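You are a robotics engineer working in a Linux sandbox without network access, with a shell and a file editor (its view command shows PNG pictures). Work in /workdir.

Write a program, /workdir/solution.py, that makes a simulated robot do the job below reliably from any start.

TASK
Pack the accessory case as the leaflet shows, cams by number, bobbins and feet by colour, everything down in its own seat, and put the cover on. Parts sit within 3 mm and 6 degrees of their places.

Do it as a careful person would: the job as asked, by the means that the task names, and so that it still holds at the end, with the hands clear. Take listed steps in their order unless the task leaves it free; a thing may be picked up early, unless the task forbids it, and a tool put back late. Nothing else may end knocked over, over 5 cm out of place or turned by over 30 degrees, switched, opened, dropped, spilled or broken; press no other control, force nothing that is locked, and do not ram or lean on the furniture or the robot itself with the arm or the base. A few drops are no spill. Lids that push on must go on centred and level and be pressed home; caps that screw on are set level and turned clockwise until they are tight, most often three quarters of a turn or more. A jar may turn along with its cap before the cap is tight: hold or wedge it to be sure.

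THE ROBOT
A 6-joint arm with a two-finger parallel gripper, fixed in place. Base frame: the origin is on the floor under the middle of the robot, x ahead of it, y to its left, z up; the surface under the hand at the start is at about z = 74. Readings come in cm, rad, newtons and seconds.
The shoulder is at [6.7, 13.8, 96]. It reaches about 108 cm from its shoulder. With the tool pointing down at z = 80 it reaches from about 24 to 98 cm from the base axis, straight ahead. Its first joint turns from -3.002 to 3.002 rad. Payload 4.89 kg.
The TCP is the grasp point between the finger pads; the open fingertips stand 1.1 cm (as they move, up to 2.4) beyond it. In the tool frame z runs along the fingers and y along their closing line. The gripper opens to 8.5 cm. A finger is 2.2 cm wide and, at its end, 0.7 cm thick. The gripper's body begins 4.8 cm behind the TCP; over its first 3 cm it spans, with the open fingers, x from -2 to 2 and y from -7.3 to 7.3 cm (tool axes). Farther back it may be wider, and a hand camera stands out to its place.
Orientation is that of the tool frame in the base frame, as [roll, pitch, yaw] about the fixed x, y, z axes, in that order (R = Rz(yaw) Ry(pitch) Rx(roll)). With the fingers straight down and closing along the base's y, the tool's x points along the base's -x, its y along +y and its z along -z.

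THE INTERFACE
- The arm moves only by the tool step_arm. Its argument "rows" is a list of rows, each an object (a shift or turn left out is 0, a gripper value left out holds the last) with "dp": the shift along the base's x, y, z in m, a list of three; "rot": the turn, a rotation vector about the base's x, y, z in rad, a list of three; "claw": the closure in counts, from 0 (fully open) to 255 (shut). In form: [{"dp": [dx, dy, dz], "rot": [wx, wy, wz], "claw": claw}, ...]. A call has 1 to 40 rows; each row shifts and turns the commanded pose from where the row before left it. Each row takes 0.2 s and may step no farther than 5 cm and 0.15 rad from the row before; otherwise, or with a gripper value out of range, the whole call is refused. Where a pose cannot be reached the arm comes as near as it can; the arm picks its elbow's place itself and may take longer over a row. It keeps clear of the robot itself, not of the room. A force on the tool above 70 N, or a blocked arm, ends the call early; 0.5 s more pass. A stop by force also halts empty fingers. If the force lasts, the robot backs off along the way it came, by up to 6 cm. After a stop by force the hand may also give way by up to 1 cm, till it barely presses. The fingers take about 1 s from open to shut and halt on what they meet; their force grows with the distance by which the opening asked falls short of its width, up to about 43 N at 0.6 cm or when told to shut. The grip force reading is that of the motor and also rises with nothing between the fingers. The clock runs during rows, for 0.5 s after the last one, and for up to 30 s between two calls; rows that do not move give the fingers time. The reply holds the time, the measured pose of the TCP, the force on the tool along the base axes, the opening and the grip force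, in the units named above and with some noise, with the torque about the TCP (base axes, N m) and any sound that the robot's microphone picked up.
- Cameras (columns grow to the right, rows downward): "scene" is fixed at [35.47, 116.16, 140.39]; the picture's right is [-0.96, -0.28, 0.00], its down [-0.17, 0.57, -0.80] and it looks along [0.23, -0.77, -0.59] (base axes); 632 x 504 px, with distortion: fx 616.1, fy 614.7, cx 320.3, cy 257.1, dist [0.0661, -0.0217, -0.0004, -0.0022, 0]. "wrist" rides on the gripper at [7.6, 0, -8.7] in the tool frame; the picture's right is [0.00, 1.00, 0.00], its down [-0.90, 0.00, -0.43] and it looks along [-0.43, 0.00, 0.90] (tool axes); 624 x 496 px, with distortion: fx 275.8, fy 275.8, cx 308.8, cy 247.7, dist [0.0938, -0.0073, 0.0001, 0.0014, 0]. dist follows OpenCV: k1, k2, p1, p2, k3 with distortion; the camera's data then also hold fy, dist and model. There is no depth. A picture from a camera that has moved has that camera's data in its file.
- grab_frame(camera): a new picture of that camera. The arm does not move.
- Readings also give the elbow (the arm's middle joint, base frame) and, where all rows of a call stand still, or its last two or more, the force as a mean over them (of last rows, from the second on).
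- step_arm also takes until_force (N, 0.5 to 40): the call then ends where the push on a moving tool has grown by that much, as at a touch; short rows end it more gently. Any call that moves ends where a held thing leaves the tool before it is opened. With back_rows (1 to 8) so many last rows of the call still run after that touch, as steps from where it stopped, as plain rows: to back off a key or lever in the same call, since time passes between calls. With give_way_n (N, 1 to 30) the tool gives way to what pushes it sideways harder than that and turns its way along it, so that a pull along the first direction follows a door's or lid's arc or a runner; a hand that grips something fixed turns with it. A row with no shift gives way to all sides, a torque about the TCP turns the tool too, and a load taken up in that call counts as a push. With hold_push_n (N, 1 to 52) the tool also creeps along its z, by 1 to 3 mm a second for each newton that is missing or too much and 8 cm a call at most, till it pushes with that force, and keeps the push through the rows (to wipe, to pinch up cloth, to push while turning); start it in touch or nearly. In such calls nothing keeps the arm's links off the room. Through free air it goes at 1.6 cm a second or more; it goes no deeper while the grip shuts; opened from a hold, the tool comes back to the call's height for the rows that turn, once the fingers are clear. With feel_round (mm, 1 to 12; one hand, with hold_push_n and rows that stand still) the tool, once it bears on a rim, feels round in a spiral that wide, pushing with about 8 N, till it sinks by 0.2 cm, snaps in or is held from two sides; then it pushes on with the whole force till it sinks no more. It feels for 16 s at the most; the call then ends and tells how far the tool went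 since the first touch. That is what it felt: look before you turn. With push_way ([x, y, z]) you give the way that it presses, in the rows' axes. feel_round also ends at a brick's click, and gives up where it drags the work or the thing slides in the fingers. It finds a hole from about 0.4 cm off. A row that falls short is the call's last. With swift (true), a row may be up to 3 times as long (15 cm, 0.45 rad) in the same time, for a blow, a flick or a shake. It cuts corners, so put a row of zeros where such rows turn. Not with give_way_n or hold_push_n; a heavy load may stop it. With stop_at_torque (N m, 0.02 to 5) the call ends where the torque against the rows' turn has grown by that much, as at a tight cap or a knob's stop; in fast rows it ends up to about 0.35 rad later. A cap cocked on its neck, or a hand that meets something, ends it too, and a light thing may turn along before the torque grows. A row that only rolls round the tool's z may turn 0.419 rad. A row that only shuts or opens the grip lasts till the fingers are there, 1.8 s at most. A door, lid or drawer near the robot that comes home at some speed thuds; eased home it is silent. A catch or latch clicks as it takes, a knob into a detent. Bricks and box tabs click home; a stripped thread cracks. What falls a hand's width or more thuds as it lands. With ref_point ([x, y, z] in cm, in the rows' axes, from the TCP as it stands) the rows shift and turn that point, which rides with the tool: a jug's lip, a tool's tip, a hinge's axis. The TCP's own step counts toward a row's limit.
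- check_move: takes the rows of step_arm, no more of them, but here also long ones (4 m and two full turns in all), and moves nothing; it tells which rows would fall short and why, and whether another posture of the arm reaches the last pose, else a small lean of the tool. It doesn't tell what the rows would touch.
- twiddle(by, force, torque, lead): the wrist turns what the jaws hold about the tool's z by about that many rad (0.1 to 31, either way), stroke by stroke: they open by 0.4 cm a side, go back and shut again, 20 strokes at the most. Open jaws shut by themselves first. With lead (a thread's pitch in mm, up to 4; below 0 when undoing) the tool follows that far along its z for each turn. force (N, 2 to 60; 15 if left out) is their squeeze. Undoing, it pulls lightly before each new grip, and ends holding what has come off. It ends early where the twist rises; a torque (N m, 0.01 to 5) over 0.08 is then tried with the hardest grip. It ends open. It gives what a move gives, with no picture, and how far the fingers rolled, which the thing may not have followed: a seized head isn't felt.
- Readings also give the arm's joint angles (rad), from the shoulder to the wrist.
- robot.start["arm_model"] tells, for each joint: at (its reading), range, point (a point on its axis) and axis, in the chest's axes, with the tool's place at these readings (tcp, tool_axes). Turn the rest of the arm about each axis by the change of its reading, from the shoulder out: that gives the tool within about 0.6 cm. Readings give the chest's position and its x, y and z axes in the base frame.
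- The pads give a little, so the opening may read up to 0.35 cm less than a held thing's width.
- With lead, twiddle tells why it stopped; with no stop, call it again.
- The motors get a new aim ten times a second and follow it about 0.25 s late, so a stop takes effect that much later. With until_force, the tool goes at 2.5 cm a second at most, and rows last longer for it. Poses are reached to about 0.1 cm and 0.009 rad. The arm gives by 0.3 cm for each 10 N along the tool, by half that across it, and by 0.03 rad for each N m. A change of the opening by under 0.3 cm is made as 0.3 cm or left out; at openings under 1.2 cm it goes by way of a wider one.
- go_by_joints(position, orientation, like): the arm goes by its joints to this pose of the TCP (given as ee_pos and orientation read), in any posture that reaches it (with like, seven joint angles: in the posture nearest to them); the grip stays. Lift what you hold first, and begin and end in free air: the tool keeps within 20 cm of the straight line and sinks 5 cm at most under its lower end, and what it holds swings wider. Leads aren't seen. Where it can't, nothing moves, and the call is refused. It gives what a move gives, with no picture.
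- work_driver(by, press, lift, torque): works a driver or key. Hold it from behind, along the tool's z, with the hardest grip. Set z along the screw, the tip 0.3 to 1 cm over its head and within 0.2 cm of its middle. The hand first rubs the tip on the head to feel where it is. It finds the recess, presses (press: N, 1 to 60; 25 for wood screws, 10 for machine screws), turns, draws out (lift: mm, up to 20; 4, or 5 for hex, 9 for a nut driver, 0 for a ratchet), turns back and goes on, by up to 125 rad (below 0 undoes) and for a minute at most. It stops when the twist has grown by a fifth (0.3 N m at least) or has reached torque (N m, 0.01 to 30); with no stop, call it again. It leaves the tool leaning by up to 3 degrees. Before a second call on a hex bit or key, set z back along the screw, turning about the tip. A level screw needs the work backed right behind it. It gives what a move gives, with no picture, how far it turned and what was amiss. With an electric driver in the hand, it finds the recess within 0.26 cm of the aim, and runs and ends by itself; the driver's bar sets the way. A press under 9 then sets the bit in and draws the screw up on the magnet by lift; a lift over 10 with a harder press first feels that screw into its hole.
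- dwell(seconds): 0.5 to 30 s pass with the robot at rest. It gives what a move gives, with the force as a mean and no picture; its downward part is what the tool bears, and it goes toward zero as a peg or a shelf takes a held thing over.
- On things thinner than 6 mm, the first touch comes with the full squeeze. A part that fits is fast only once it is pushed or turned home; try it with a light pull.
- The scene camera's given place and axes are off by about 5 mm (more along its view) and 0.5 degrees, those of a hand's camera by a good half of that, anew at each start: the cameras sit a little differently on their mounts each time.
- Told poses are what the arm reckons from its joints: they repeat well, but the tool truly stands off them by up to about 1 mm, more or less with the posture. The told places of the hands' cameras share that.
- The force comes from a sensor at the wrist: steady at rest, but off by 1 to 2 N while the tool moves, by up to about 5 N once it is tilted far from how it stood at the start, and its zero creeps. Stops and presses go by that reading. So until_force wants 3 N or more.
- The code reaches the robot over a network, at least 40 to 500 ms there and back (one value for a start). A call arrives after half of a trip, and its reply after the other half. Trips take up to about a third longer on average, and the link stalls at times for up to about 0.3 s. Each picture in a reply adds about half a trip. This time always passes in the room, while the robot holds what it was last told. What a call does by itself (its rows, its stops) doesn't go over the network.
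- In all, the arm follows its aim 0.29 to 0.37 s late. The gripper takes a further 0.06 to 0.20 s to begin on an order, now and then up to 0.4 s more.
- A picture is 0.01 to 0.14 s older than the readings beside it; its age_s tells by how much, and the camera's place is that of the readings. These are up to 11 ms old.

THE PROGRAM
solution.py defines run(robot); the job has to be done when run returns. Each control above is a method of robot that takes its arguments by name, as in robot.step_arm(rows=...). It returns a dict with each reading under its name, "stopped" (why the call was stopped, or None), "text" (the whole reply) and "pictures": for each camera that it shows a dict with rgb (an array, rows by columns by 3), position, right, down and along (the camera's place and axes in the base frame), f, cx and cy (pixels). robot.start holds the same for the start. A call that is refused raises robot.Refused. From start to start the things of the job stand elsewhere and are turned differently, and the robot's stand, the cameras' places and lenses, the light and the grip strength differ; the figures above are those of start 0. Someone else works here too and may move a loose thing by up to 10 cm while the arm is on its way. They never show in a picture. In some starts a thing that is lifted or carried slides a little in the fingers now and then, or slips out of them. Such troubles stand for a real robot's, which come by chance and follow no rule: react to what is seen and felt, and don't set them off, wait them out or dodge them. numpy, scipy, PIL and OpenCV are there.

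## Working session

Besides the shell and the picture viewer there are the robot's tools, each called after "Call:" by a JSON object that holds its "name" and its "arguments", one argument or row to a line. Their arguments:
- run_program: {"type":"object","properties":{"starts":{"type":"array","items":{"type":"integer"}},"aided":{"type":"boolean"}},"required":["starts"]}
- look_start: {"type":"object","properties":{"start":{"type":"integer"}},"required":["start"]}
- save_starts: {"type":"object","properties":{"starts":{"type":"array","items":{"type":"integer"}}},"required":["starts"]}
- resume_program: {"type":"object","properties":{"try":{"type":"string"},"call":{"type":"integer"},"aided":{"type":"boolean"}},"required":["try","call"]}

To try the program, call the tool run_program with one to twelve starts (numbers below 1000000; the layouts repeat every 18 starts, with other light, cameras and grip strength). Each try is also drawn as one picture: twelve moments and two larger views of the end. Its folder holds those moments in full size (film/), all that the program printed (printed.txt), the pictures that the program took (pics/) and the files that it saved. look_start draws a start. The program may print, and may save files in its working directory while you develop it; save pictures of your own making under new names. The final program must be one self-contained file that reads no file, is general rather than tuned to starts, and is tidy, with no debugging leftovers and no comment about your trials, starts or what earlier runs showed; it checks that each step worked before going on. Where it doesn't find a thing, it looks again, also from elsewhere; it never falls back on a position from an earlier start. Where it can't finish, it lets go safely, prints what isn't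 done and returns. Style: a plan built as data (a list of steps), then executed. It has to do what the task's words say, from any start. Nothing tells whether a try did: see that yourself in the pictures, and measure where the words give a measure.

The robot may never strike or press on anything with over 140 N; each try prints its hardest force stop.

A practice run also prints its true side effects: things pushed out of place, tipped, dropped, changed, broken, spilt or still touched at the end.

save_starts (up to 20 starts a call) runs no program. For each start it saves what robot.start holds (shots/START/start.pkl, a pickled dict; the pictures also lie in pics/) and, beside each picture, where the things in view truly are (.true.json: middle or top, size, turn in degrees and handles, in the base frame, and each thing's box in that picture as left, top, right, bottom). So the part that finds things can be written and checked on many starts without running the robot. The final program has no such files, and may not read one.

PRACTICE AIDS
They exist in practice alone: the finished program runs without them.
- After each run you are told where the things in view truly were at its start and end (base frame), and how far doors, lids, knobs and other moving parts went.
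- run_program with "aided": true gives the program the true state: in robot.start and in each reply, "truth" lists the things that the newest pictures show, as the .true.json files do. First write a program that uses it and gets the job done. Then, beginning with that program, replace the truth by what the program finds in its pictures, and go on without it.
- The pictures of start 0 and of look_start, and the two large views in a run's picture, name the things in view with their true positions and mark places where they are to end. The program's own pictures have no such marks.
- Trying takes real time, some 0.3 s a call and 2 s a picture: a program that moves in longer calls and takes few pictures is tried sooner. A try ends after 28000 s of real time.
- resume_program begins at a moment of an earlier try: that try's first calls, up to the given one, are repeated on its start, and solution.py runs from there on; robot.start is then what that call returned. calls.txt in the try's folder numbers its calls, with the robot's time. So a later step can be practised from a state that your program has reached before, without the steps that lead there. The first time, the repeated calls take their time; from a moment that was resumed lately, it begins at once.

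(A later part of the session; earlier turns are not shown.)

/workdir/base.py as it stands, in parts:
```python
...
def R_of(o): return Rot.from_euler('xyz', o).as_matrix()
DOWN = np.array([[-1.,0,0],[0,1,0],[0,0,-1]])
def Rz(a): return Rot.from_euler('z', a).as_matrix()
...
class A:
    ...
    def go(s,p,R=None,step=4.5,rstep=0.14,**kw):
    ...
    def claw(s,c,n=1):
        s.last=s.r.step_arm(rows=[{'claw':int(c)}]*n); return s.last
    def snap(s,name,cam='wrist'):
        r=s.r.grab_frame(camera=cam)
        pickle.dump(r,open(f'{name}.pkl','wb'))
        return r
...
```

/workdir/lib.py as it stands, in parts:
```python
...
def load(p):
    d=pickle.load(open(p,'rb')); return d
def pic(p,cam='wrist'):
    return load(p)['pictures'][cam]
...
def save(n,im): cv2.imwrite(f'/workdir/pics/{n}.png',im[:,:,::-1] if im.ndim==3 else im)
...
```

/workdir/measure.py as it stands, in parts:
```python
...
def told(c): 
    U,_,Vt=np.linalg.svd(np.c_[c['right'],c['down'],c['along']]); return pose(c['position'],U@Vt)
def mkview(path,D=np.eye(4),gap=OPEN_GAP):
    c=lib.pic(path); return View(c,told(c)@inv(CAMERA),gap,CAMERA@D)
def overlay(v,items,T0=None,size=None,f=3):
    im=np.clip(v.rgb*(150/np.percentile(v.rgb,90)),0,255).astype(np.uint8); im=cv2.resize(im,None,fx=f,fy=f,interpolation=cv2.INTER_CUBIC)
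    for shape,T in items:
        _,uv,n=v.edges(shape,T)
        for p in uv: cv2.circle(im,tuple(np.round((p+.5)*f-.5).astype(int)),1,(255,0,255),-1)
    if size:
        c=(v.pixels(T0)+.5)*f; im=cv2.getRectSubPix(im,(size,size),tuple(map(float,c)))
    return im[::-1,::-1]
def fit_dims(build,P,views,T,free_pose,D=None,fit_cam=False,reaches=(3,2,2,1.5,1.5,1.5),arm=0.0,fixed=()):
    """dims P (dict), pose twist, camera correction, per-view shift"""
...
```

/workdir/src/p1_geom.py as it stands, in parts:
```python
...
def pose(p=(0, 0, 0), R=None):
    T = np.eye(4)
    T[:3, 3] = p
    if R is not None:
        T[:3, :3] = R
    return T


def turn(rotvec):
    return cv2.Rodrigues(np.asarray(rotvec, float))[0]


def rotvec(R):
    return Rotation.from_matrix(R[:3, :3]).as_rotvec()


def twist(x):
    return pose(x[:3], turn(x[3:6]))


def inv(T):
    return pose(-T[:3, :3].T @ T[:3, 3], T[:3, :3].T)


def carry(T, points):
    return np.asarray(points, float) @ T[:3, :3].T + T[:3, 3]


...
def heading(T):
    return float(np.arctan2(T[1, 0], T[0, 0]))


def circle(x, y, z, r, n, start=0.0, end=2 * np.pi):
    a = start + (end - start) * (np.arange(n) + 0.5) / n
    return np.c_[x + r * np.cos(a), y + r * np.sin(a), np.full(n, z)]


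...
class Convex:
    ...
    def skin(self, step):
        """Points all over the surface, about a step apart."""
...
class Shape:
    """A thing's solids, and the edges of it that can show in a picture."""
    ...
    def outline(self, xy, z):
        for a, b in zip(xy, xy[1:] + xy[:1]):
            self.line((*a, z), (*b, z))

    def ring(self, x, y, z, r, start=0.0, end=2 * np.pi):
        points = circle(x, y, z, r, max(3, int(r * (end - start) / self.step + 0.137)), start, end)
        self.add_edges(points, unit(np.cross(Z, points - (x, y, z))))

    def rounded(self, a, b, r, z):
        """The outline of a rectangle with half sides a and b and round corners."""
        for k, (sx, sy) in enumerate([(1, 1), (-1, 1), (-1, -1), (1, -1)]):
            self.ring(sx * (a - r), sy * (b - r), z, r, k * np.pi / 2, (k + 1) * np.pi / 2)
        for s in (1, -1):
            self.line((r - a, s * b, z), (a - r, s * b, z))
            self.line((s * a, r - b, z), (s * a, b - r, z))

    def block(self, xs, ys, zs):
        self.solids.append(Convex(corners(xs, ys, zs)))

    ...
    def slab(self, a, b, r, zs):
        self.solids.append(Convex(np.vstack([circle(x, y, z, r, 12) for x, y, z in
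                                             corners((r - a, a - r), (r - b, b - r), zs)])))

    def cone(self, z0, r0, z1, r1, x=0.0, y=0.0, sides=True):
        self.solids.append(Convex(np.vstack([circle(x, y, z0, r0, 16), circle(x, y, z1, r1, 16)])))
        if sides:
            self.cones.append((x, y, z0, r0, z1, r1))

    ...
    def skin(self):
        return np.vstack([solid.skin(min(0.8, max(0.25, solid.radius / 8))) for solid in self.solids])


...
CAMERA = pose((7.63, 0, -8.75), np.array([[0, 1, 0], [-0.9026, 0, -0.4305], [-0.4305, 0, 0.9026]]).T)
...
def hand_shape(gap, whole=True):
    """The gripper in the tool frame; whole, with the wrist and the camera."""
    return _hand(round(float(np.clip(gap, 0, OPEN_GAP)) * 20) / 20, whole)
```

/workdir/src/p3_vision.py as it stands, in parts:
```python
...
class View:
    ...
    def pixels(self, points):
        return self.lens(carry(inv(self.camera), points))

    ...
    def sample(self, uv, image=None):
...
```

View /workdir/pics/t.png

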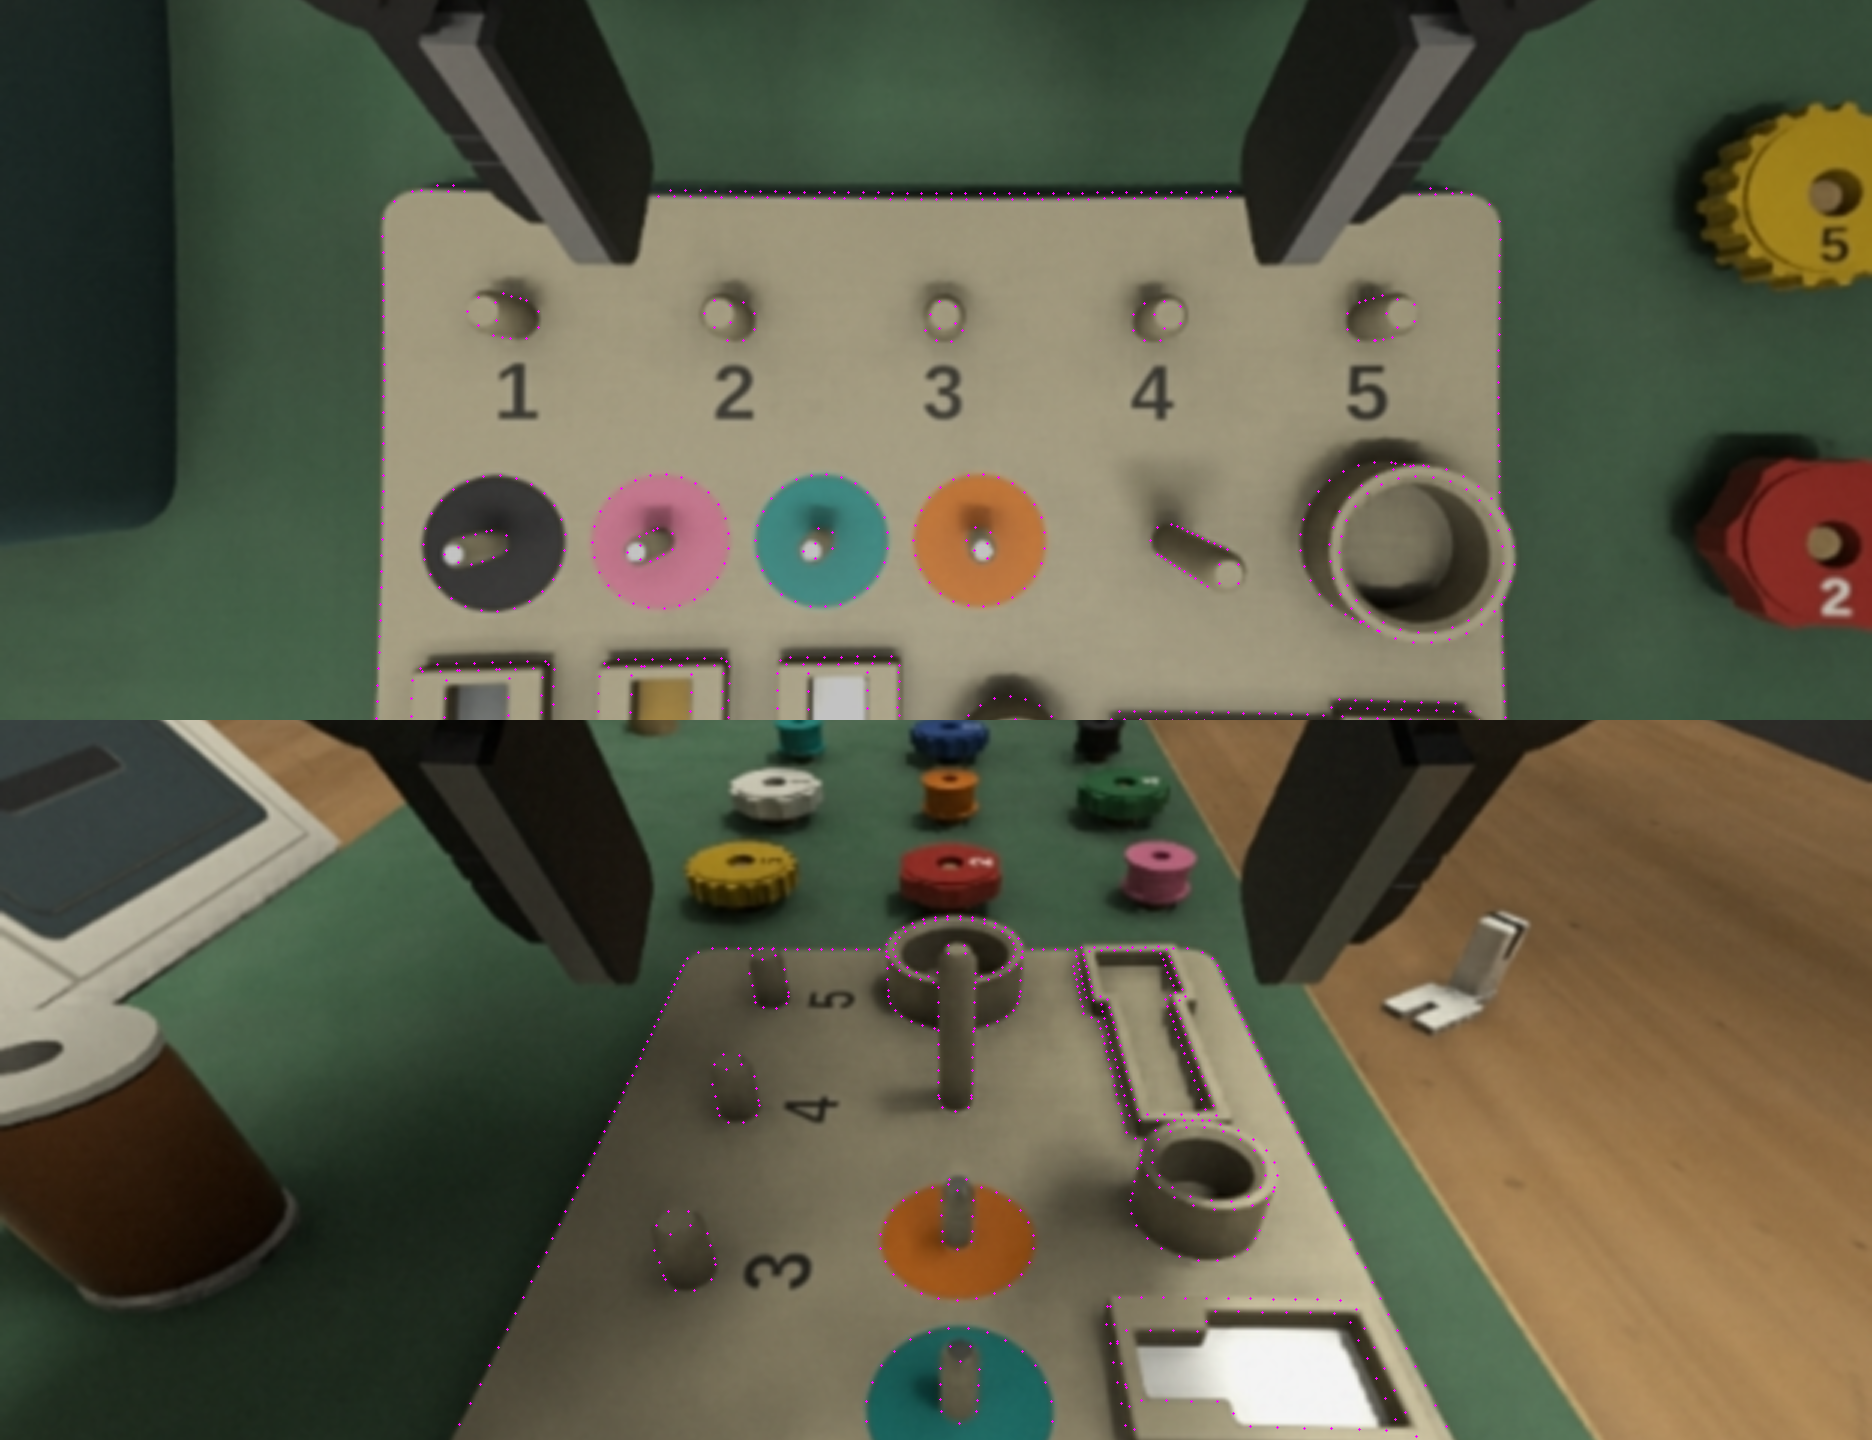

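```bash
cd /workdir; cat > m2.py <<'EOF'
from m_tray import *
import pickle
P,T,D=pickle.load(open('tray5.pkl','rb'))
names=[f'runs/005_start0/c{k}.pkl' for k in range(19)]
P.update(fv2=-2.6,fo0=-6.0,fv0=-5.78,kw=.24,k0=3.5,k2=9.7,kn=.6,kb=.9,k1=7.7)
P,T,d2,arm=fit_dims(tray,P,[mkview(n,D) for n in names],T,[1,1,1,0,0,1],fit_cam=True,arm=0.03,reaches=(1.5,1.2,1.2),fixed=('c0','bv'))
print({k:v for k,v in P.items() if k[0] in 'fk'},d2); D=D@twist(d2)
pickle.dump((P,T,D),open('tray5.pkl','wb'))
def V(nm,ks): return [mkview(f'runs/005_start0/{nm}{k}.pkl',D) for k in ks]
out=[]
def show(vs,S,T,c,size=390):
    for v in vs: out.append(cv2.resize(overlay(v,[(S,T)],carry(T,[0,0,c]),size),(380,380)))
def oil(P):
    g=type('o',(),P);s=Shape(.12)
    s.cone(0,g.r,g.h1,g.r);s.ring(0,0,0,g.r);s.ring(0,0,g.h1,g.r);s.cone(g.h1,g.r,g.h2,g.r2);s.cone(g.h2,g.r3,g.h3,g.r3);s.ring(0,0,g.h2,g.r3);s.ring(0,0,g.h3,g.r3);s.cone(g.h3,g.r4,g.h4,g.r5);s.ring(0,0,g.h4,g.r5)
    return s
vs=V('oil',range(4));Q,T1,_,_=fit_dims(oil,dict(r=1.2,h1=3,h2=3.55,r2=.55,r3=.5,h3=4.25,r4=.22,h4=5.2,r5=.1),vs,pose((82.1,12.05,75.3)),[1,1,1,0,0,0],reaches=(4,3,2,2,1.5));print('oil',Q,T1[:3,3]);show(vs[1:3],oil(Q),T1,2.6)
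def tube(P):
    g=type('o',(),P);s=Shape(.12)
    s.cone(0,g.r,g.h1,g.r);s.ring(0,0,0,g.r);s.ring(0,0,g.h1,g.r2);s.cone(g.h1,g.r2,g.h2,g.r2);s.cone(g.h2,g.r2,g.h3,g.r3);s.ring(0,0,g.h3,g.r3)
    return s
vs=V('tube',range(4));Q,T1,_,_=fit_dims(tube,dict(r=.7,h1=3.5,h2=4.7,r2=.74,r3=.5,h3=5),vs,pose((83.7,2.85,75.3)),[1,1,1,0,0,0],reaches=(4,3,2,2,1.5));print('tube',Q,T1[:3,3]);show(vs[1:3],tube(Q),T1,2.6)
def reel(P):
    g=type('o',(),P);s=Shape(.12)
    s.cone(0,g.R,g.t,g.R,sides=False);s.cone(g.t,g.r,g.h-g.t,g.r);s.cone(g.h-g.t,g.R,g.h,g.R,sides=False)
    for z,r in ((0,g.R),(g.t,g.r),(g.h-g.t,g.R),(g.h,g.R),(g.h,g.ri)): s.ring(0,0,z,r)
    return s
vs=V('reel',range(4));Q,T1,_,_=fit_dims(reel,dict(R=1.5,r=1.42,t=.18,h=4.2,ri=.43),vs,pose((78.3,36.95,75.3)),[1,1,1,0,0,0],reaches=(4,3,2,2,1.5));print('reel',Q,T1[:3,3]);show(vs[1:2],reel(Q),T1,2.1)
vs=V('lowc',range(3))+V('cams',range(5));Q,T1,_,_=fit_dims(reel,dict(R=1.05,r=.92,t=.12,h=1.1,ri=.31),vs,pose((58,22.55,75.8)),[1,1,1,0,0,0],reaches=(3,2,2,1.5,1.2));print('bob',Q,T1[:3,3]);show(vs[1:3],reel(Q),T1,.5,260)
def brush(P):
    g=type('o',(),P);s=Shape(.12)
    s.box((g.x0,g.x1),(-g.w,g.w),(0,g.h));s.box((g.x1,g.x2),(-g.W,g.W),(0,g.H));s.box((g.x2,g.x3),(-g.W2,g.W2),(g.z3,g.H3))
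    return s
vs=V('race',range(7));Q,T1,_,_=fit_dims(brush,dict(x0=-3,x1=1.2,x2=1.7,x3=3,w=.5,h=1.35,W=.8,H=1.4,W2=.8,z3=0,H3=1.4),vs,pose((59.5,73.55,75.3)),[0,1,1,0,0,1],reaches=(4,3,2,2,1.5));print('brush',Q,T1[:3,3],heading(T1));show(vs[3:6],brush(Q),T1,.7)
def foot(P):
    g=type('o',(),P);s=Shape(.1)
    xy=[(-g.W,g.y0),(g.W,g.y0),(g.W,g.y1),(g.w,g.y1),(g.w,g.y2),(-g.w,g.y2),(-g.w,g.y1),(-g.W,g.y1)]
    s.outline(xy,0);s.outline(xy,g.t);s.block((-g.W,g.W),(g.y0,g.y1),(0,g.t));s.block((-g.w,g.w),(g.y1,g.y2),(0,g.t));s.box((-g.s,g.s),(g.s0,g.s1),(g.t,g.h))
    return s
F=dict(W=.8,w=.45,y0=-1.55,y1=.4,y2=1.55,t=.2,s=.42,s0=.65,s1=1.4,h=2.4)
vs=V('roll',range(7));Q,T1,_,_=fit_dims(foot,F,vs,pose((61,59.55,75.3),turn(Z*np.pi/2)),[1,1,1,0,0,1],reaches=(4,3,2,2,1.5),fixed=('y0',));print('roll',Q,T1[:3,3],heading(T1));show([vs[k] for k in (0,3,5)],foot(Q),T1,1.2,260)
for nm,p,a in (('glide',(50.4,26.95,74.1),120),('zig',(53.1,52.15,74.1),3)):
    vs=[mkview(f'runs/004_start0/{nm}{k}.pkl',D) for k in range(6)]
    Q,T1,_,_=fit_dims(foot,F,vs,pose(p,turn(Z*np.radians(a))),[1,1,1,0,0,1],reaches=(4,3,2,2,1.5),fixed=('y0',));print(nm,Q,T1[:3,3],np.degrees(heading(T1)));show([vs[k] for k in (0,)],foot(Q),T1,1.2,260)
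lib.save('t',np.vstack([np.hstack(out[i:i+5]) for i in (0,5,10)]))
EOF
time python3 m2.py
```

```text
n 19644 med 0.164 share 0.813
{'f0': -8.604, 'f1': -5.298, 'f2': -1.998, 'fo': 1.141, 'fo0': -5.912, 'fo1': -2.363, 'fh': 0.455, 'fw': 0.903, 'fn': 0.555, 'fv0': -5.743, 'fv1': -3.704, 'fv2': -2.605, 'k0': 3.466, 'k1': 7.651, 'k2': 9.72, 'kv': -4.193, 'kn': 0.634, 'kb': 0.932, 'kw': 0.188, 'kh': 0.448} [ 0.001  0.     0.     0.    -0.     0.   ]
n 847 med 0.228 share 0.816
oil {'r': 1.199, 'h1': 2.87, 'h2': 3.472, 'r2': 0.491, 'r3': 0.539, 'h3': 4.073, 'r4': 0.247, 'h4': 5.076, 'r5': 0.123} [82.157 12.074 75.422]
n 577 med 0.233 share 0.825
tube {'r': 0.701, 'h1': 3.516, 'h2': 4.599, 'r2': 0.722, 'r3': 0.491, 'h3': 4.922} [83.764  2.875 75.365]
n 1104 med 0.226 share 0.878
reel {'R': 1.502, 'r': 1.425, 't': 0.171, 'h': 4.047, 'ri': 0.433} [78.342 36.98  75.462]
n 1621 med 0.205 share 0.819
bob {'R': 1.056, 'r': 0.899, 't': 0.004, 'h': 0.972, 'ri': 0.293} [58.041 22.571 75.89 ]
n 1958 med 0.313 share 0.788
brush {'x0': -2.881, 'x1': 1.256, 'x2': 1.786, 'x3': 3.01, 'w': 0.459, 'h': 1.196, 'W': 0.759, 'H': 1.25, 'W2': 0.783, 'z3': -0.054, 'H3': 1.237} [59.5   73.582 75.378] 0.0015237677572344872
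n 1486 med 0.275 share 0.827
roll {'W': 0.797, 'w': 0.457, 'y0': -1.55, 'y1': 0.416, 'y2': 1.516, 't': 0.277, 's': 0.453, 's0': 0.598, 's1': 1.385, 'h': 2.385} [61.066 59.571 75.292] 1.5723405353675872
n 1317 med 0.303 share 0.755
glide {'W': 0.801, 'w': 0.459, 'y0': -1.55, 'y1': 0.441, 'y2': 1.564, 't': 0.25, 's': 0.436, 's0': 0.834, 's1': 1.428, 'h': 2.32} [50.489 26.983 74.123] 120.20946734738416
n 1369 med 0.332 share 0.764
zig {'W': 0.802, 'w': 0.454, 'y0': -1.55, 'y1': 0.411, 'y2': 1.521, 't': 0.25, 's': 0.425, 's0': 0.553, 's1': 1.385, 'h': 2.344} [53.133 52.151 74.124] 3.504991888434849
real	0m8.764s
user	0m10.497s
sys	0m0.190s
```

View /workdir/pics/t.png

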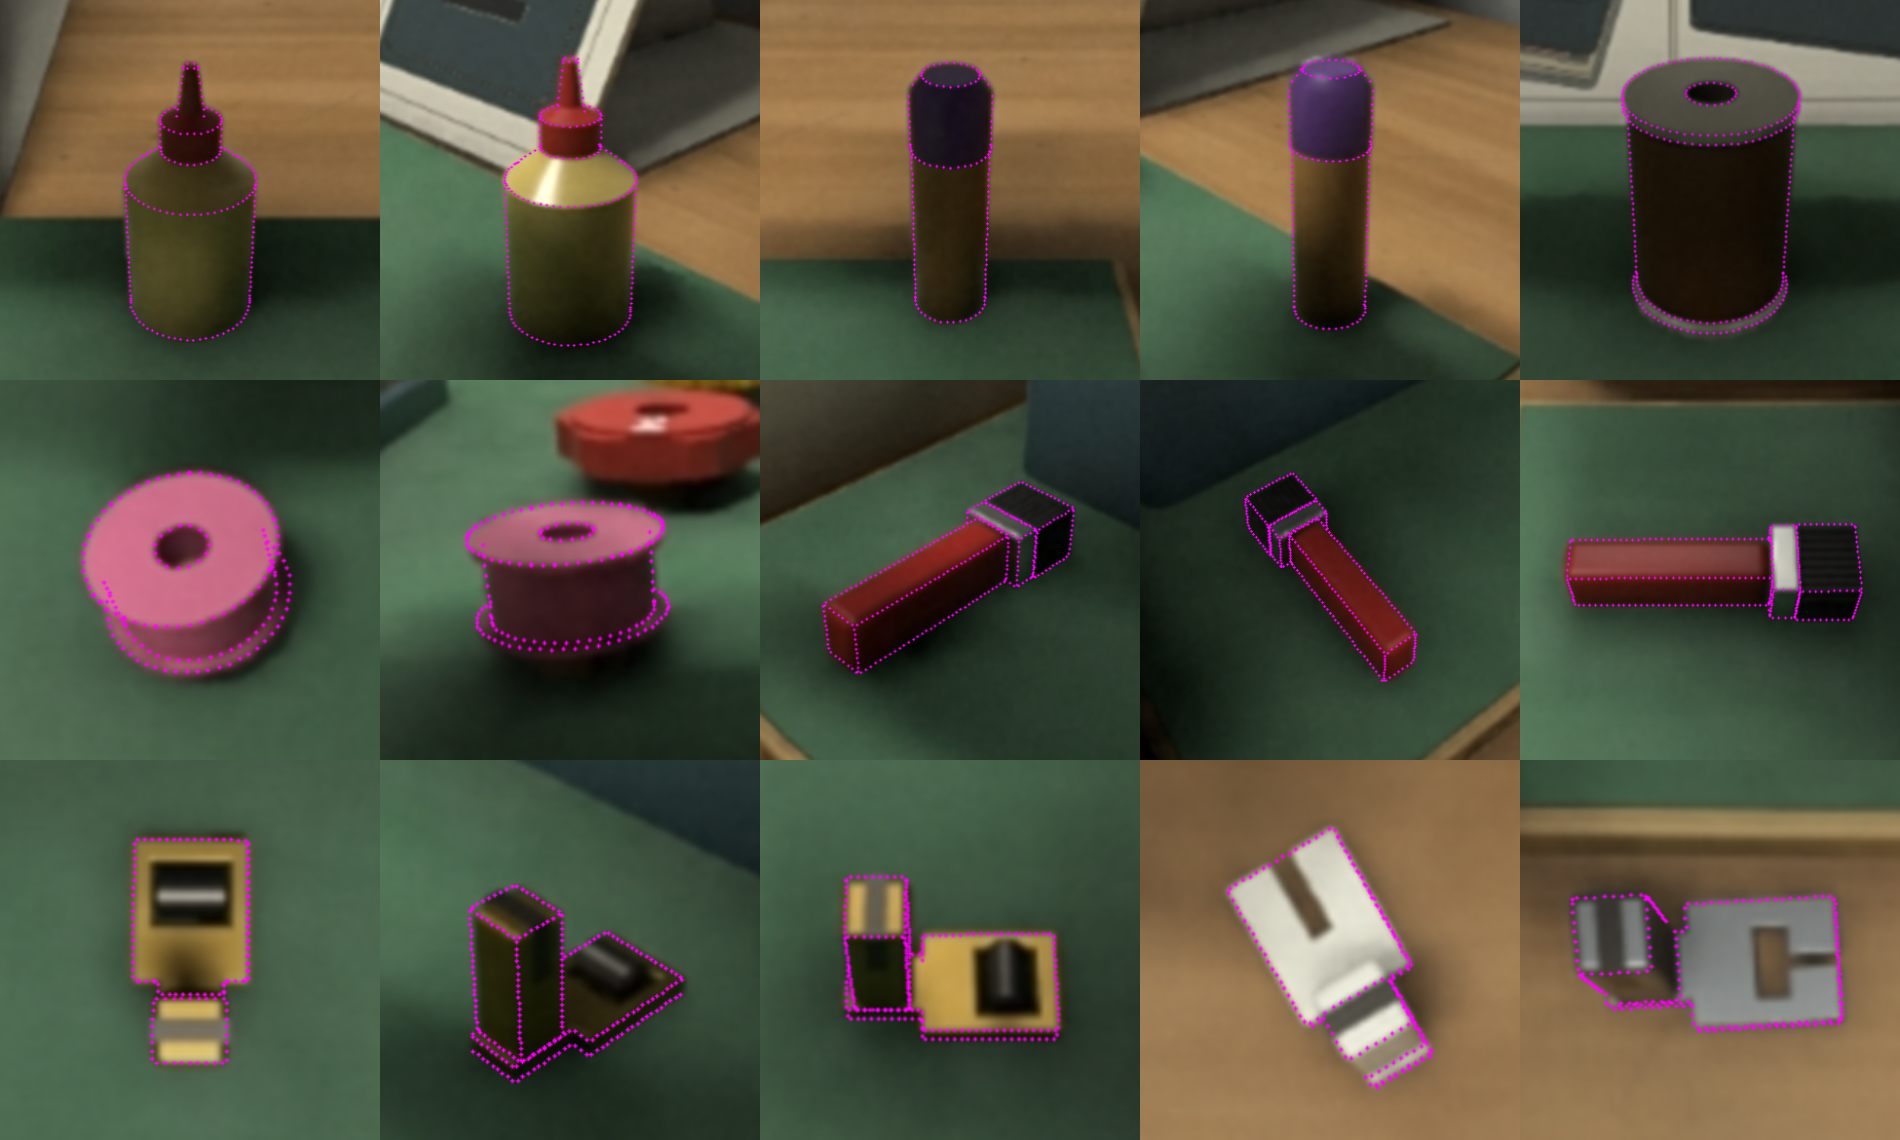

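```bash
cd /workdir; cat > m3.py <<'EOF'
from m_tray import *
import pickle
P,T,D=pickle.load(open('tray5.pkl','rb'))
names=[f'runs/005_start0/c{k}.pkl' for k in range(19)]
P.update(fv2=-2.58,fo0=-6.06,fv0=-5.86,kw=.24,k0=3.5,k2=9.7,kn=.6,kb=.9,k1=7.7)
P,T,d2,arm=fit_dims(tray,P,[mkview(n,D) for n in names],T,[1,1,1,0,0,1],reaches=(1.0,1.0),fixed=('c0','bv'))
print({k:v for k,v in P.items() if k[0] in 'fk'})
def V(nm,ks): return [mkview(f'runs/005_start0/{nm}{k}.pkl',D) for k in ks]
def ortho(v,c,w,h,res):
    U,W=np.meshgrid(np.arange(-w/2,w/2,res),np.arange(-h/2,h/2,res)); p=np.stack([c[0]-W,c[1]-U,0*U+c[2]],-1)
    im=v.sample(v.pixels(p)); return np.clip(im*(170/np.percentile(im,90)),0,255).astype(np.uint8)
out=[]
vs=V('cams',[0,1]);v2=V('lowc',[0,1])
for c in [(71,15.5),(64.5,22.5),(64.5,8.5),(58,15.5),(71,22.5)]:
    v=vs[1] if c==(71,22.5) else vs[0]
    im=ortho(v,(c[0]+.05,c[1]+.075,76.68),3.8,3.8,.01)
    for r in (.5,1.35,1.65): 
        for p in circle(190,190,0,r*100,24): cv2.circle(im,(int(p[0]),int(p[1])),1,(255,0,255),-1)
    out.append(im[:380,:380])
def cover(P):
    g=type('o',(),P);s=Shape(.3)
    s.rounded(g.a,g.b,g.r,0);s.rounded(g.a,g.b,g.r,g.h);s.slab(g.a,g.b,g.r,(0,g.h))
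    s.rounded(g.sa+g.sw,g.sb+g.sw,g.sr+g.sw,g.h);s.rounded(g.sa-g.sw,g.sb-g.sw,g.sr-g.sw,g.h)
    s.box((-g.ha,g.ha),(-g.hb,g.hb),(g.h0,g.h1))
    return s
vs=V('cover',range(5));Q=dict(a=11,b=7,r=1,h=6.8,sa=9.6,sb=5.6,sr=.5,sw=.1,ha=4.5,hb=.7,h0=8.3,h1=9.6)
T1=pose((71.55,65.57,75.3),turn(-Z*np.pi/2))
Q,T1,_,_=fit_dims(cover,Q,vs,T1,[1,1,0,0,0,1],reaches=(10,8,6,4,3,2,2,1.5,1.5));print(Q,T1[:3,3],np.degrees(heading(T1)))
o2=np.hstack([cv2.resize(overlay(v,[(cover(Q),T1)],f=2)[150:850],(950,533),interpolation=cv2.INTER_AREA) for v in (vs[1],vs[3])])
o3=[]
for n,gap in ((100,5.25),(200,1.85)):
    v=mkview(f'runs/005_start0/f{n}.pkl',D,gap); im=cv2.resize(np.clip(v.rgb*3,0,255).astype(np.uint8),None,fx=2,fy=2)
    for s in hand_shape(gap,False).solids[:6]:
        uv=v.pixels(carry(v.tool,s.skin(.2))); cv2.polylines(im,[cv2.convexHull((uv*2+.5).astype(np.int32))],True,(255,0,255),1)
    o3.append(im[::-1,::-1][:500,150:1100])
lib.save('t',np.vstack([np.hstack(out),o2,np.hstack(o3)]))
EOF
time python3 m3.py
```

```text
n 19858 med 0.235 share 0.808
{'f0': -8.604, 'f1': -5.293, 'f2': -2.001, 'fo': 1.136, 'fo0': -6.134, 'fo1': -2.362, 'fh': 0.46, 'fw': 0.905, 'fn': 0.555, 'fv0': -5.913, 'fv1': -3.705, 'fv2': -2.606, 'k0': 3.468, 'k1': 7.675, 'k2': 9.723, 'kv': -4.188, 'kn': 0.628, 'kb': 0.925, 'kw': 0.199, 'kh': 0.451}
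n 3849 med 0.181 share 0.863
{'a': 11.006, 'b': 7.009, 'r': 1.07, 'h': 6.574, 'sa': 9.652, 'sb': 5.628, 'sr': 0.664, 'sw': 0.0, 'ha': 4.664, 'hb': 0.656, 'h0': 8.292, 'h1': 9.523} [71.515 65.589 75.3  ] -89.96418338090561
real	0m5.229s
user	0m6.380s
sys	0m0.112s
```

View /workdir/pics/t.png

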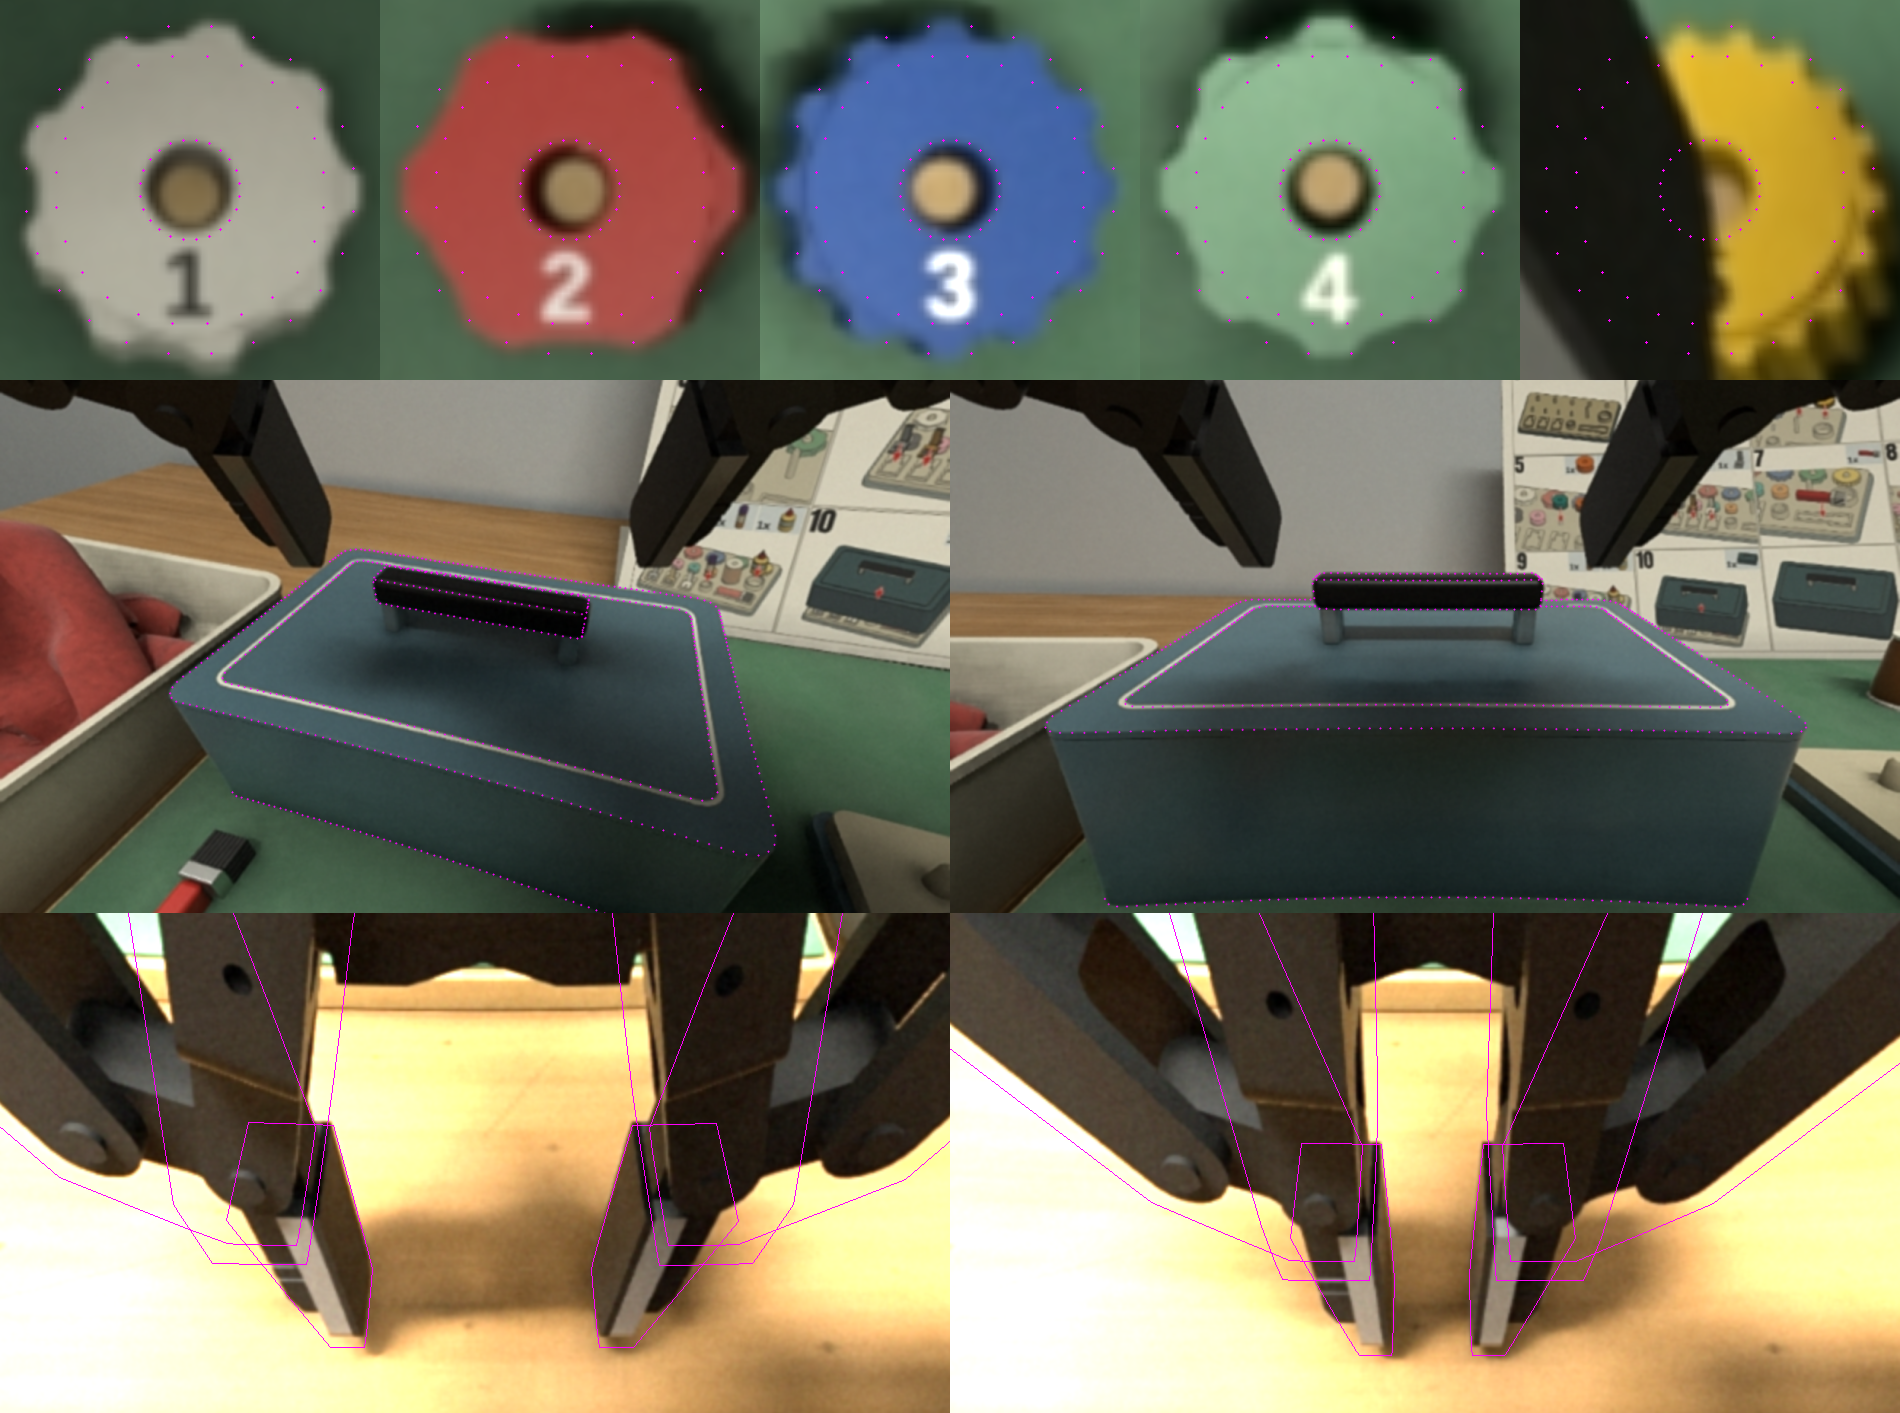

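```bash
cd /workdir; cat base.py > solution.py; cat >> solution.py <<'EOF'

def fine(a,p,R,n=3):
    for i in range(n+1):
        m=np.array(a.last['ee_pos']);Rm=R_of(a.last['orientation'])
        e=np.array(p)-m;w=Rot.from_matrix(R@Rm.T).as_rotvec()
        print('   err',(e*10).round(2),(w*1000).round(1),end='')
        if i<n: a.last=a.r.step_arm(rows=[{'dp':list(e/100),'rot':list(w)}])
    print(); a.p=np.array(p,float); a.R=R
def info(r,t=''): print(t,r['time'],r['ee_pos'],r['contact_force'],r['finger_gap'],r['gripper_force'],r['stopped'])
def run(robot):
    a=A(robot); o=np.array([.05,.075,.11])
    a.go([60,20,95],DOWN)
    R=Rz(np.pi/2)@DOWN
    for src,dst,z0,z1,w in [((71,15.5),(68.7,47.2),75.8,76.8,3.3),((64.5,22.5),(68.7,43.1),75.8,76.8,3.3),((58,8.5),(64.4,47.6),75.7,76.8,2.1),((58,22.5),(64.4,44.5),75.7,76.8,2.1)]:
        a.claw((1-(w+1)/8.53)*255)
        h=2.3+.15
        p=np.r_[src,z0+h]+o
        a.go(p+[0,0,3],R);fine(a,p+[0,0,3],R); a.go(p,R,step=1);fine(a,p,R,1)
        info(a.claw((1-(w-.4)/8.53)*255),'grip'); fine(a,p,R,0)
        info(a.go(p+[0,0,4],step=1),'lift')
        q=np.r_[dst,z1+h]+o
        info(a.go(q+[0,0,3]),'over'); r=a.snap(f'h{src[0]}{src[1]}'); pickle.dump(a.last,open(f'hr{src[0]}{src[1]}.pkl','wb'))
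        a.go(q+[0,0,1.6]);fine(a,q+[0,0,1.6],R,2)
        info(a.go(q-[0,0,.3],step=.12,until_force=4),'in %.2f'%q[2])
        info(a.claw((1-(w+.6)/8.53)*255),'open')
        a.go(a.p+[0,0,5]); r=a.snap(f'd{src[0]}{src[1]}')
    print([t for t in r['truth'] if t['centre'][1]>40])
EOF
```

```text
(no output)
```

Call:
{"name": "run_program", "arguments": {
  "starts": [0],
  "aided": true
}}

```text
start 0: the program ran to its end; ended at 114 s after 73 calls; force stops 0; side effects: none; picture: runs/007_start0/film.png
truly, at the start (base frame, cm): stitch cam middle [71.0, 15.5, 76.2], turned -90.0 degrees; stitch cam middle [64.5, 22.5, 76.2], turned -90.0 degrees; stitch cam middle [64.5, 8.5, 76.2], turned -90.0 degrees; stitch cam middle [58.0, 15.5, 76.2], turned -90.0 degrees; stitch cam middle [71.0, 22.5, 76.2], turned -90.0 degrees; wound bobbin middle [58.0, 8.5, 76.2], turned -90.0 degrees; wound bobbin middle [58.0, 22.5, 76.2], turned -90.0 degrees; wound bobbin middle [71.0, 8.5, 76.2], turned -90.0 degrees; wound bobbin middle [64.5, 15.5, 76.2], turned -90.0 degrees; zigzag foot middle [53.1, 52.1, 75.2], turned 3.0 degrees; roller foot middle [61.0, 59.5, 76.4], turned 90.0 degrees; glide foot middle [50.4, 26.9, 75.2], turned 120.0 degrees; waxed thread reel middle [78.3, 36.9, 77.3], turned 149.0 degrees; oiler middle [82.1, 12.0, 77.8], turned 130.0 degrees; needle tube middle [83.7, 2.8, 77.7], turned 132.0 degrees; race brush middle [59.5, 73.5, 75.9], turned 0.0 degrees
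truly, at the end (base frame, cm): stitch cam middle [68.7, 47.3, 77.2], turned -90.0 degrees; stitch cam middle [68.7, 43.2, 77.2], turned -78.0 degrees; stitch cam middle [64.5, 8.5, 76.2], turned -90.0 degrees; stitch cam middle [58.0, 15.5, 76.2], turned -90.0 degrees; wound bobbin middle [64.4, 47.7, 77.3], turned -90.0 degrees; wound bobbin middle [64.4, 44.6, 77.3], turned -89.0 degrees; wound bobbin middle [71.0, 8.5, 76.2], turned -90.0 degrees; wound bobbin middle [64.5, 15.5, 76.2], turned -90.0 degrees; zigzag foot middle [53.1, 52.1, 75.2], turned 3.0 degrees; roller foot middle [61.0, 59.5, 76.4], turned 90.0 degrees; glide foot middle [50.4, 26.9, 75.2], turned 120.0 degrees; waxed thread reel middle [78.3, 36.9, 77.3], turned 149.0 degrees; race brush middle [59.5, 73.5, 75.9], turned 0.0 degrees; accessory case cover middle [71.5, 65.5, 80.0], turned -90.0 degrees; accessory case base middle [64.5, 39.1, 77.7], turned -90.0 degrees; accessory case board middle [70.0, 39.0, 75.2], turned -90.0 degrees
 [-0.3  -0.05  0.2 ] [ 2.  -0.6  0.2]
grip 70.2 [58.06, 8.54, 78.24] [-1.2, 0.2, 0.1] 2.08 23.3 None
   err [-0.1   0.35  0.2 ] [ 3.  -0.6  0.2]
lift 72.0 [58.0, 8.56, 82.24] [-0.4, -0.2, -0.3] 2.08 23.4 None
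over 75.7 [64.43, 47.49, 82.32] [-0.4, -0.1, 0.3] 2.08 23.5 None
   err [ 0.3   0.65 -0.1 ] [-2.   3.6  2.2]   err [0.3  0.75 1.1 ] [-0.  -5.6  2.2]   err [-0.9  -0.85 -0.6 ] [-4.   5.6  2.2]
in 79.36 83.3 [64.42, 47.73, 80.38] [-1.3, 0.0, 0.0] 2.08 23.4 stopped in row 8: the force on the tool changed by as much as was asked; the commanded pose now lies on the row's line, as far along as the tool got
open 84.7 [64.45, 47.75, 80.46] [-0.2, 0.3, 0.6] 2.73 0.0 None
   err [-0.6  -0.15 -0.7 ] [0.  1.6 0.2]   err [-0.5  -0.35  0.5 ] [ 3.  -0.6  0.2]   err [0.5  0.05 0.1 ] [ 3.  -0.6  0.2]   err [ 0.5   0.05 -0.6 ] [-5.  -3.6 -8.8]
   err [ 0.    0.05 -0.4 ] [-5.  -3.6 -8.8]   err [-0.4   0.05  0.4 ] [ 4.  -0.6  0.2]
grip 98.2 [58.09, 22.55, 78.23] [-0.4, 0.0, 0.5] 2.08 23.4 None
   err [-0.4   0.25  0.3 ] [ 4.  -0.6  0.2]
lift 100.0 [58.03, 22.56, 82.24] [-0.4, -0.1, -0.6] 2.08 23.6 None
over 102.3 [64.42, 44.59, 82.34] [-1.0, -0.4, 0.0] 2.08 23.4 None
   err [-0.2  -0.05 -0.1 ] [ 4.  -0.6  0.2]   err [0.   0.05 0.  ] [ 4.  -0.6  0.2]   err [0.1  0.25 0.1 ] [-9.   5.6  0.2]
in 79.36 110.5 [64.39, 44.54, 79.35] [-0.6, 0.4, 0.4] 2.08 23.9 stopped in row 15: the force on the tool changed by as much as was asked; the commanded pose now lies on the row's line, as far along as the tool got
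open 112.0 [64.49, 44.58, 79.35] [-0.6, -0.2, 0.5] 2.73 0.1 None
[{'name': 'stitch cam', 'centre': [68.7, 47.3, 77.2], 'size': [3.3, 3.3, 0.8], 'yaw': -90.0, 'tilt': 0, 'foot_top_z': [76.8, 77.6]}, {'name': 'stitch cam', 'centre': [68.7, 43.2, 77.2], 'size': [3.3, 3.3, 0.8], 'yaw': -78.0, 'tilt': 0, 'foot_top_z': [76.8, 77.6]}, {'name': 'wound bobbin', 'centre': [64.4, 47.7, 77.3], 'size': [2.1, 2.1, 1.1], 'yaw': -90.0, 'tilt': 0, 'foot_top_z': [76.8, 77.9]}, {'name': 'wound bobbin', 'centre': [64.4, 44.6, 77.3], 'size': [2.1, 2.1, 1.1], 'yaw': -89.0, 'tilt': 0, 'foot_top_z': [76.8, 77.9]}, {'name': 'zigzag foot', 'centre': [53.1, 52.1, 75.2], 'size': [1.6, 3.1, 2.4], 'yaw': 3.0, 'tilt': 0, 'foot_top_z': [74.0, 76.4]}, {'name': 'roller foot', 'centre': [61.0, 59.5, 76.4], 'size': [1.6, 3.1, 2.4], 'yaw': 90.0, 'tilt': 0, 'foot_top_z': [75.2, 77.6]}, {'name': 'race brush', 'centre': [59.5, 73.5, 75.9], 'size': [6.0, 1.6, 1.4], 'yaw': 0.0, 'tilt': 0, 'foot_top_z': [75.2, 76.6]}]
```

```bash
cd /workdir; cat runs/007_start0/printed.txt | cut -c1-200 | head -24; python3 -c "
from measure import *
import glob
ims=[]
for f in sorted(glob.glob('runs/007_start0/hr*.pkl')):
    d=lib.load(f);c=lib.pic(f.replace('/hr','/h'));T=pose(d['ee_pos'],Rotation.from_euler('xyz',d['orientation']).as_matrix());M=inv(T)@told(c);print(M[:3,3],rotvec(inv(CAMERA)@M)*1000)
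    ims.append(c['rgb'][::-1,::-1][50:400])
lib.save('t',cv2.resize(np.vstack([np.hstack(ims[:2]),np.hstack(ims[2:])]),None,fx=1.5,fy=1.5,interpolation=cv2.INTER_CUBIC))
"
```

```text
   err [-0.2  -0.25  0.6 ] [-1.  -5.6 -5.8]   err [ 0.2   0.75 -0.3 ] [-3.   5.6  5.2]   err [ 0.4  -0.25  0.4 ] [ 9.  -1.6 -3.8]   err [-0.6   0.45 -0.4 ] [-3.   3.6  5.2]
   err [-0.6   0.35 -0.7 ] [-3.   3.6  5.2]   err [ 0.8  -0.75  0.4 ] [ 0.  -3.6 -4.8]
grip 15.6 [70.97, 15.65, 78.33] [0.0, 0.0, 0.2] 3.32 20.8 None
   err [ 0.8  -0.75  0.3 ] [-2.  -3.6 -3.8]
lift 17.4 [71.04, 15.61, 82.32] [0.1, 0.1, -0.7] 3.32 20.6 None
over 21.0 [68.66, 47.23, 82.36] [0.0, -0.2, 0.1] 3.32 20.6 None
   err [-0.2  -0.05  0.2 ] [ 0.  -3.6 -3.8]   err [ 0.9   0.45 -0.2 ] [-3.   5.6  5.2]   err [-0.2   0.15  0.1 ] [-1.  -5.6 -2.8]
in 79.36 29.2 [68.75, 47.34, 79.88] [-0.5, -0.3, 0.2] 3.32 20.8 stopped in row 11: the force on the tool changed by as much as was asked; the commanded pose now lies on the row's line, as far along as
open 31.0 [68.75, 47.34, 79.89] [-0.2, -0.3, 0.4] 3.93 0.0 None
   err [-0.7   0.85 -0.4 ] [-2.   1.6  3.2]   err [-0.2  -0.45  1.  ] [ 2.   0.4 -4.8]   err [ 0.7  -0.25 -0.3 ] [1.  1.6 5.2]   err [-0.5   0.55  0.2 ] [ 2.   0.4 -4.8]
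   err [-0.5   0.55 -0.2 ] [ 2.   0.4 -4.8]   err [-0.2  -0.55 -0.3 ] [-7.  -1.6  5.2]
grip 44.6 [64.57, 22.62, 78.4] [-0.3, -0.4, 0.4] 3.32 23.6 None
   err [-0.2  -0.45 -0.4 ] [-7.  -1.6  5.2]
lift 46.4 [64.48, 22.61, 82.34] [-0.3, -0.2, -0.3] 3.32 23.8 None
over 48.5 [68.7, 43.24, 82.35] [0.0, -0.6, 0.0] 3.32 23.7 None
   err [ 0.4   0.15 -0.1 ] [-0.  -3.6  3.2]   err [ 0.4   0.15 -0.3 ] [-0.  -3.6  3.2]   err [-0.6  -0.55  0.7 ] [-2.   3.6 -5.8]
in 79.36 54.9 [68.8, 43.22, 80.5] [-0.7, 0.2, 0.3] 3.32 23.2 stopped in row 7: the force on the tool changed by as much as was asked; the commanded pose now lies on the row's line, as far along as the
open 56.2 [68.81, 43.22, 80.52] [-0.2, -0.1, 0.4] 3.93 0.0 None
   err [-0.6   0.15  0.3 ] [0.  1.6 4.2]   err [-0.5  -0.15  0.1 ] [ 4.  -0.6  3.2]   err [ 0.6   0.35 -1.1 ] [-5.  -1.6 -8.8]   err [-0.1  -0.95  0.1 ] [ 3.  -0.6  1.2]
   err [ 0.   -0.95  0.5 ] [ 3.  -0.6  0.2]   err [-0.3  -0.05  0.2 ] [ 2.  -0.6  0.2]
grip 70.2 [58.06, 8.54, 78.24] [-1.2, 0.2, 0.1] 2.08 23.3 None
   err [-0.1   0.35  0.2 ] [ 3.  -0.6  0.2]
lift 72.0 [58.0, 8.56, 82.24] [-0.4, -0.2, -0.3] 2.08 23.4 None
over 75.7 [64.43, 47.49, 82.32] [-0.4, -0.1, 0.3] 2.08 23.5 None
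[ 7.618 -0.056 -8.765] [ 0.012 -0.205 -0.085]
[ 7.622 -0.068 -8.765] [-1.317  0.198 -1.347]
[ 7.65  -0.083 -8.73 ] [-0.574  0.525  0.566]
[ 7.643 -0.139 -8.756] [ 0.339  0.05  -0.621]
```

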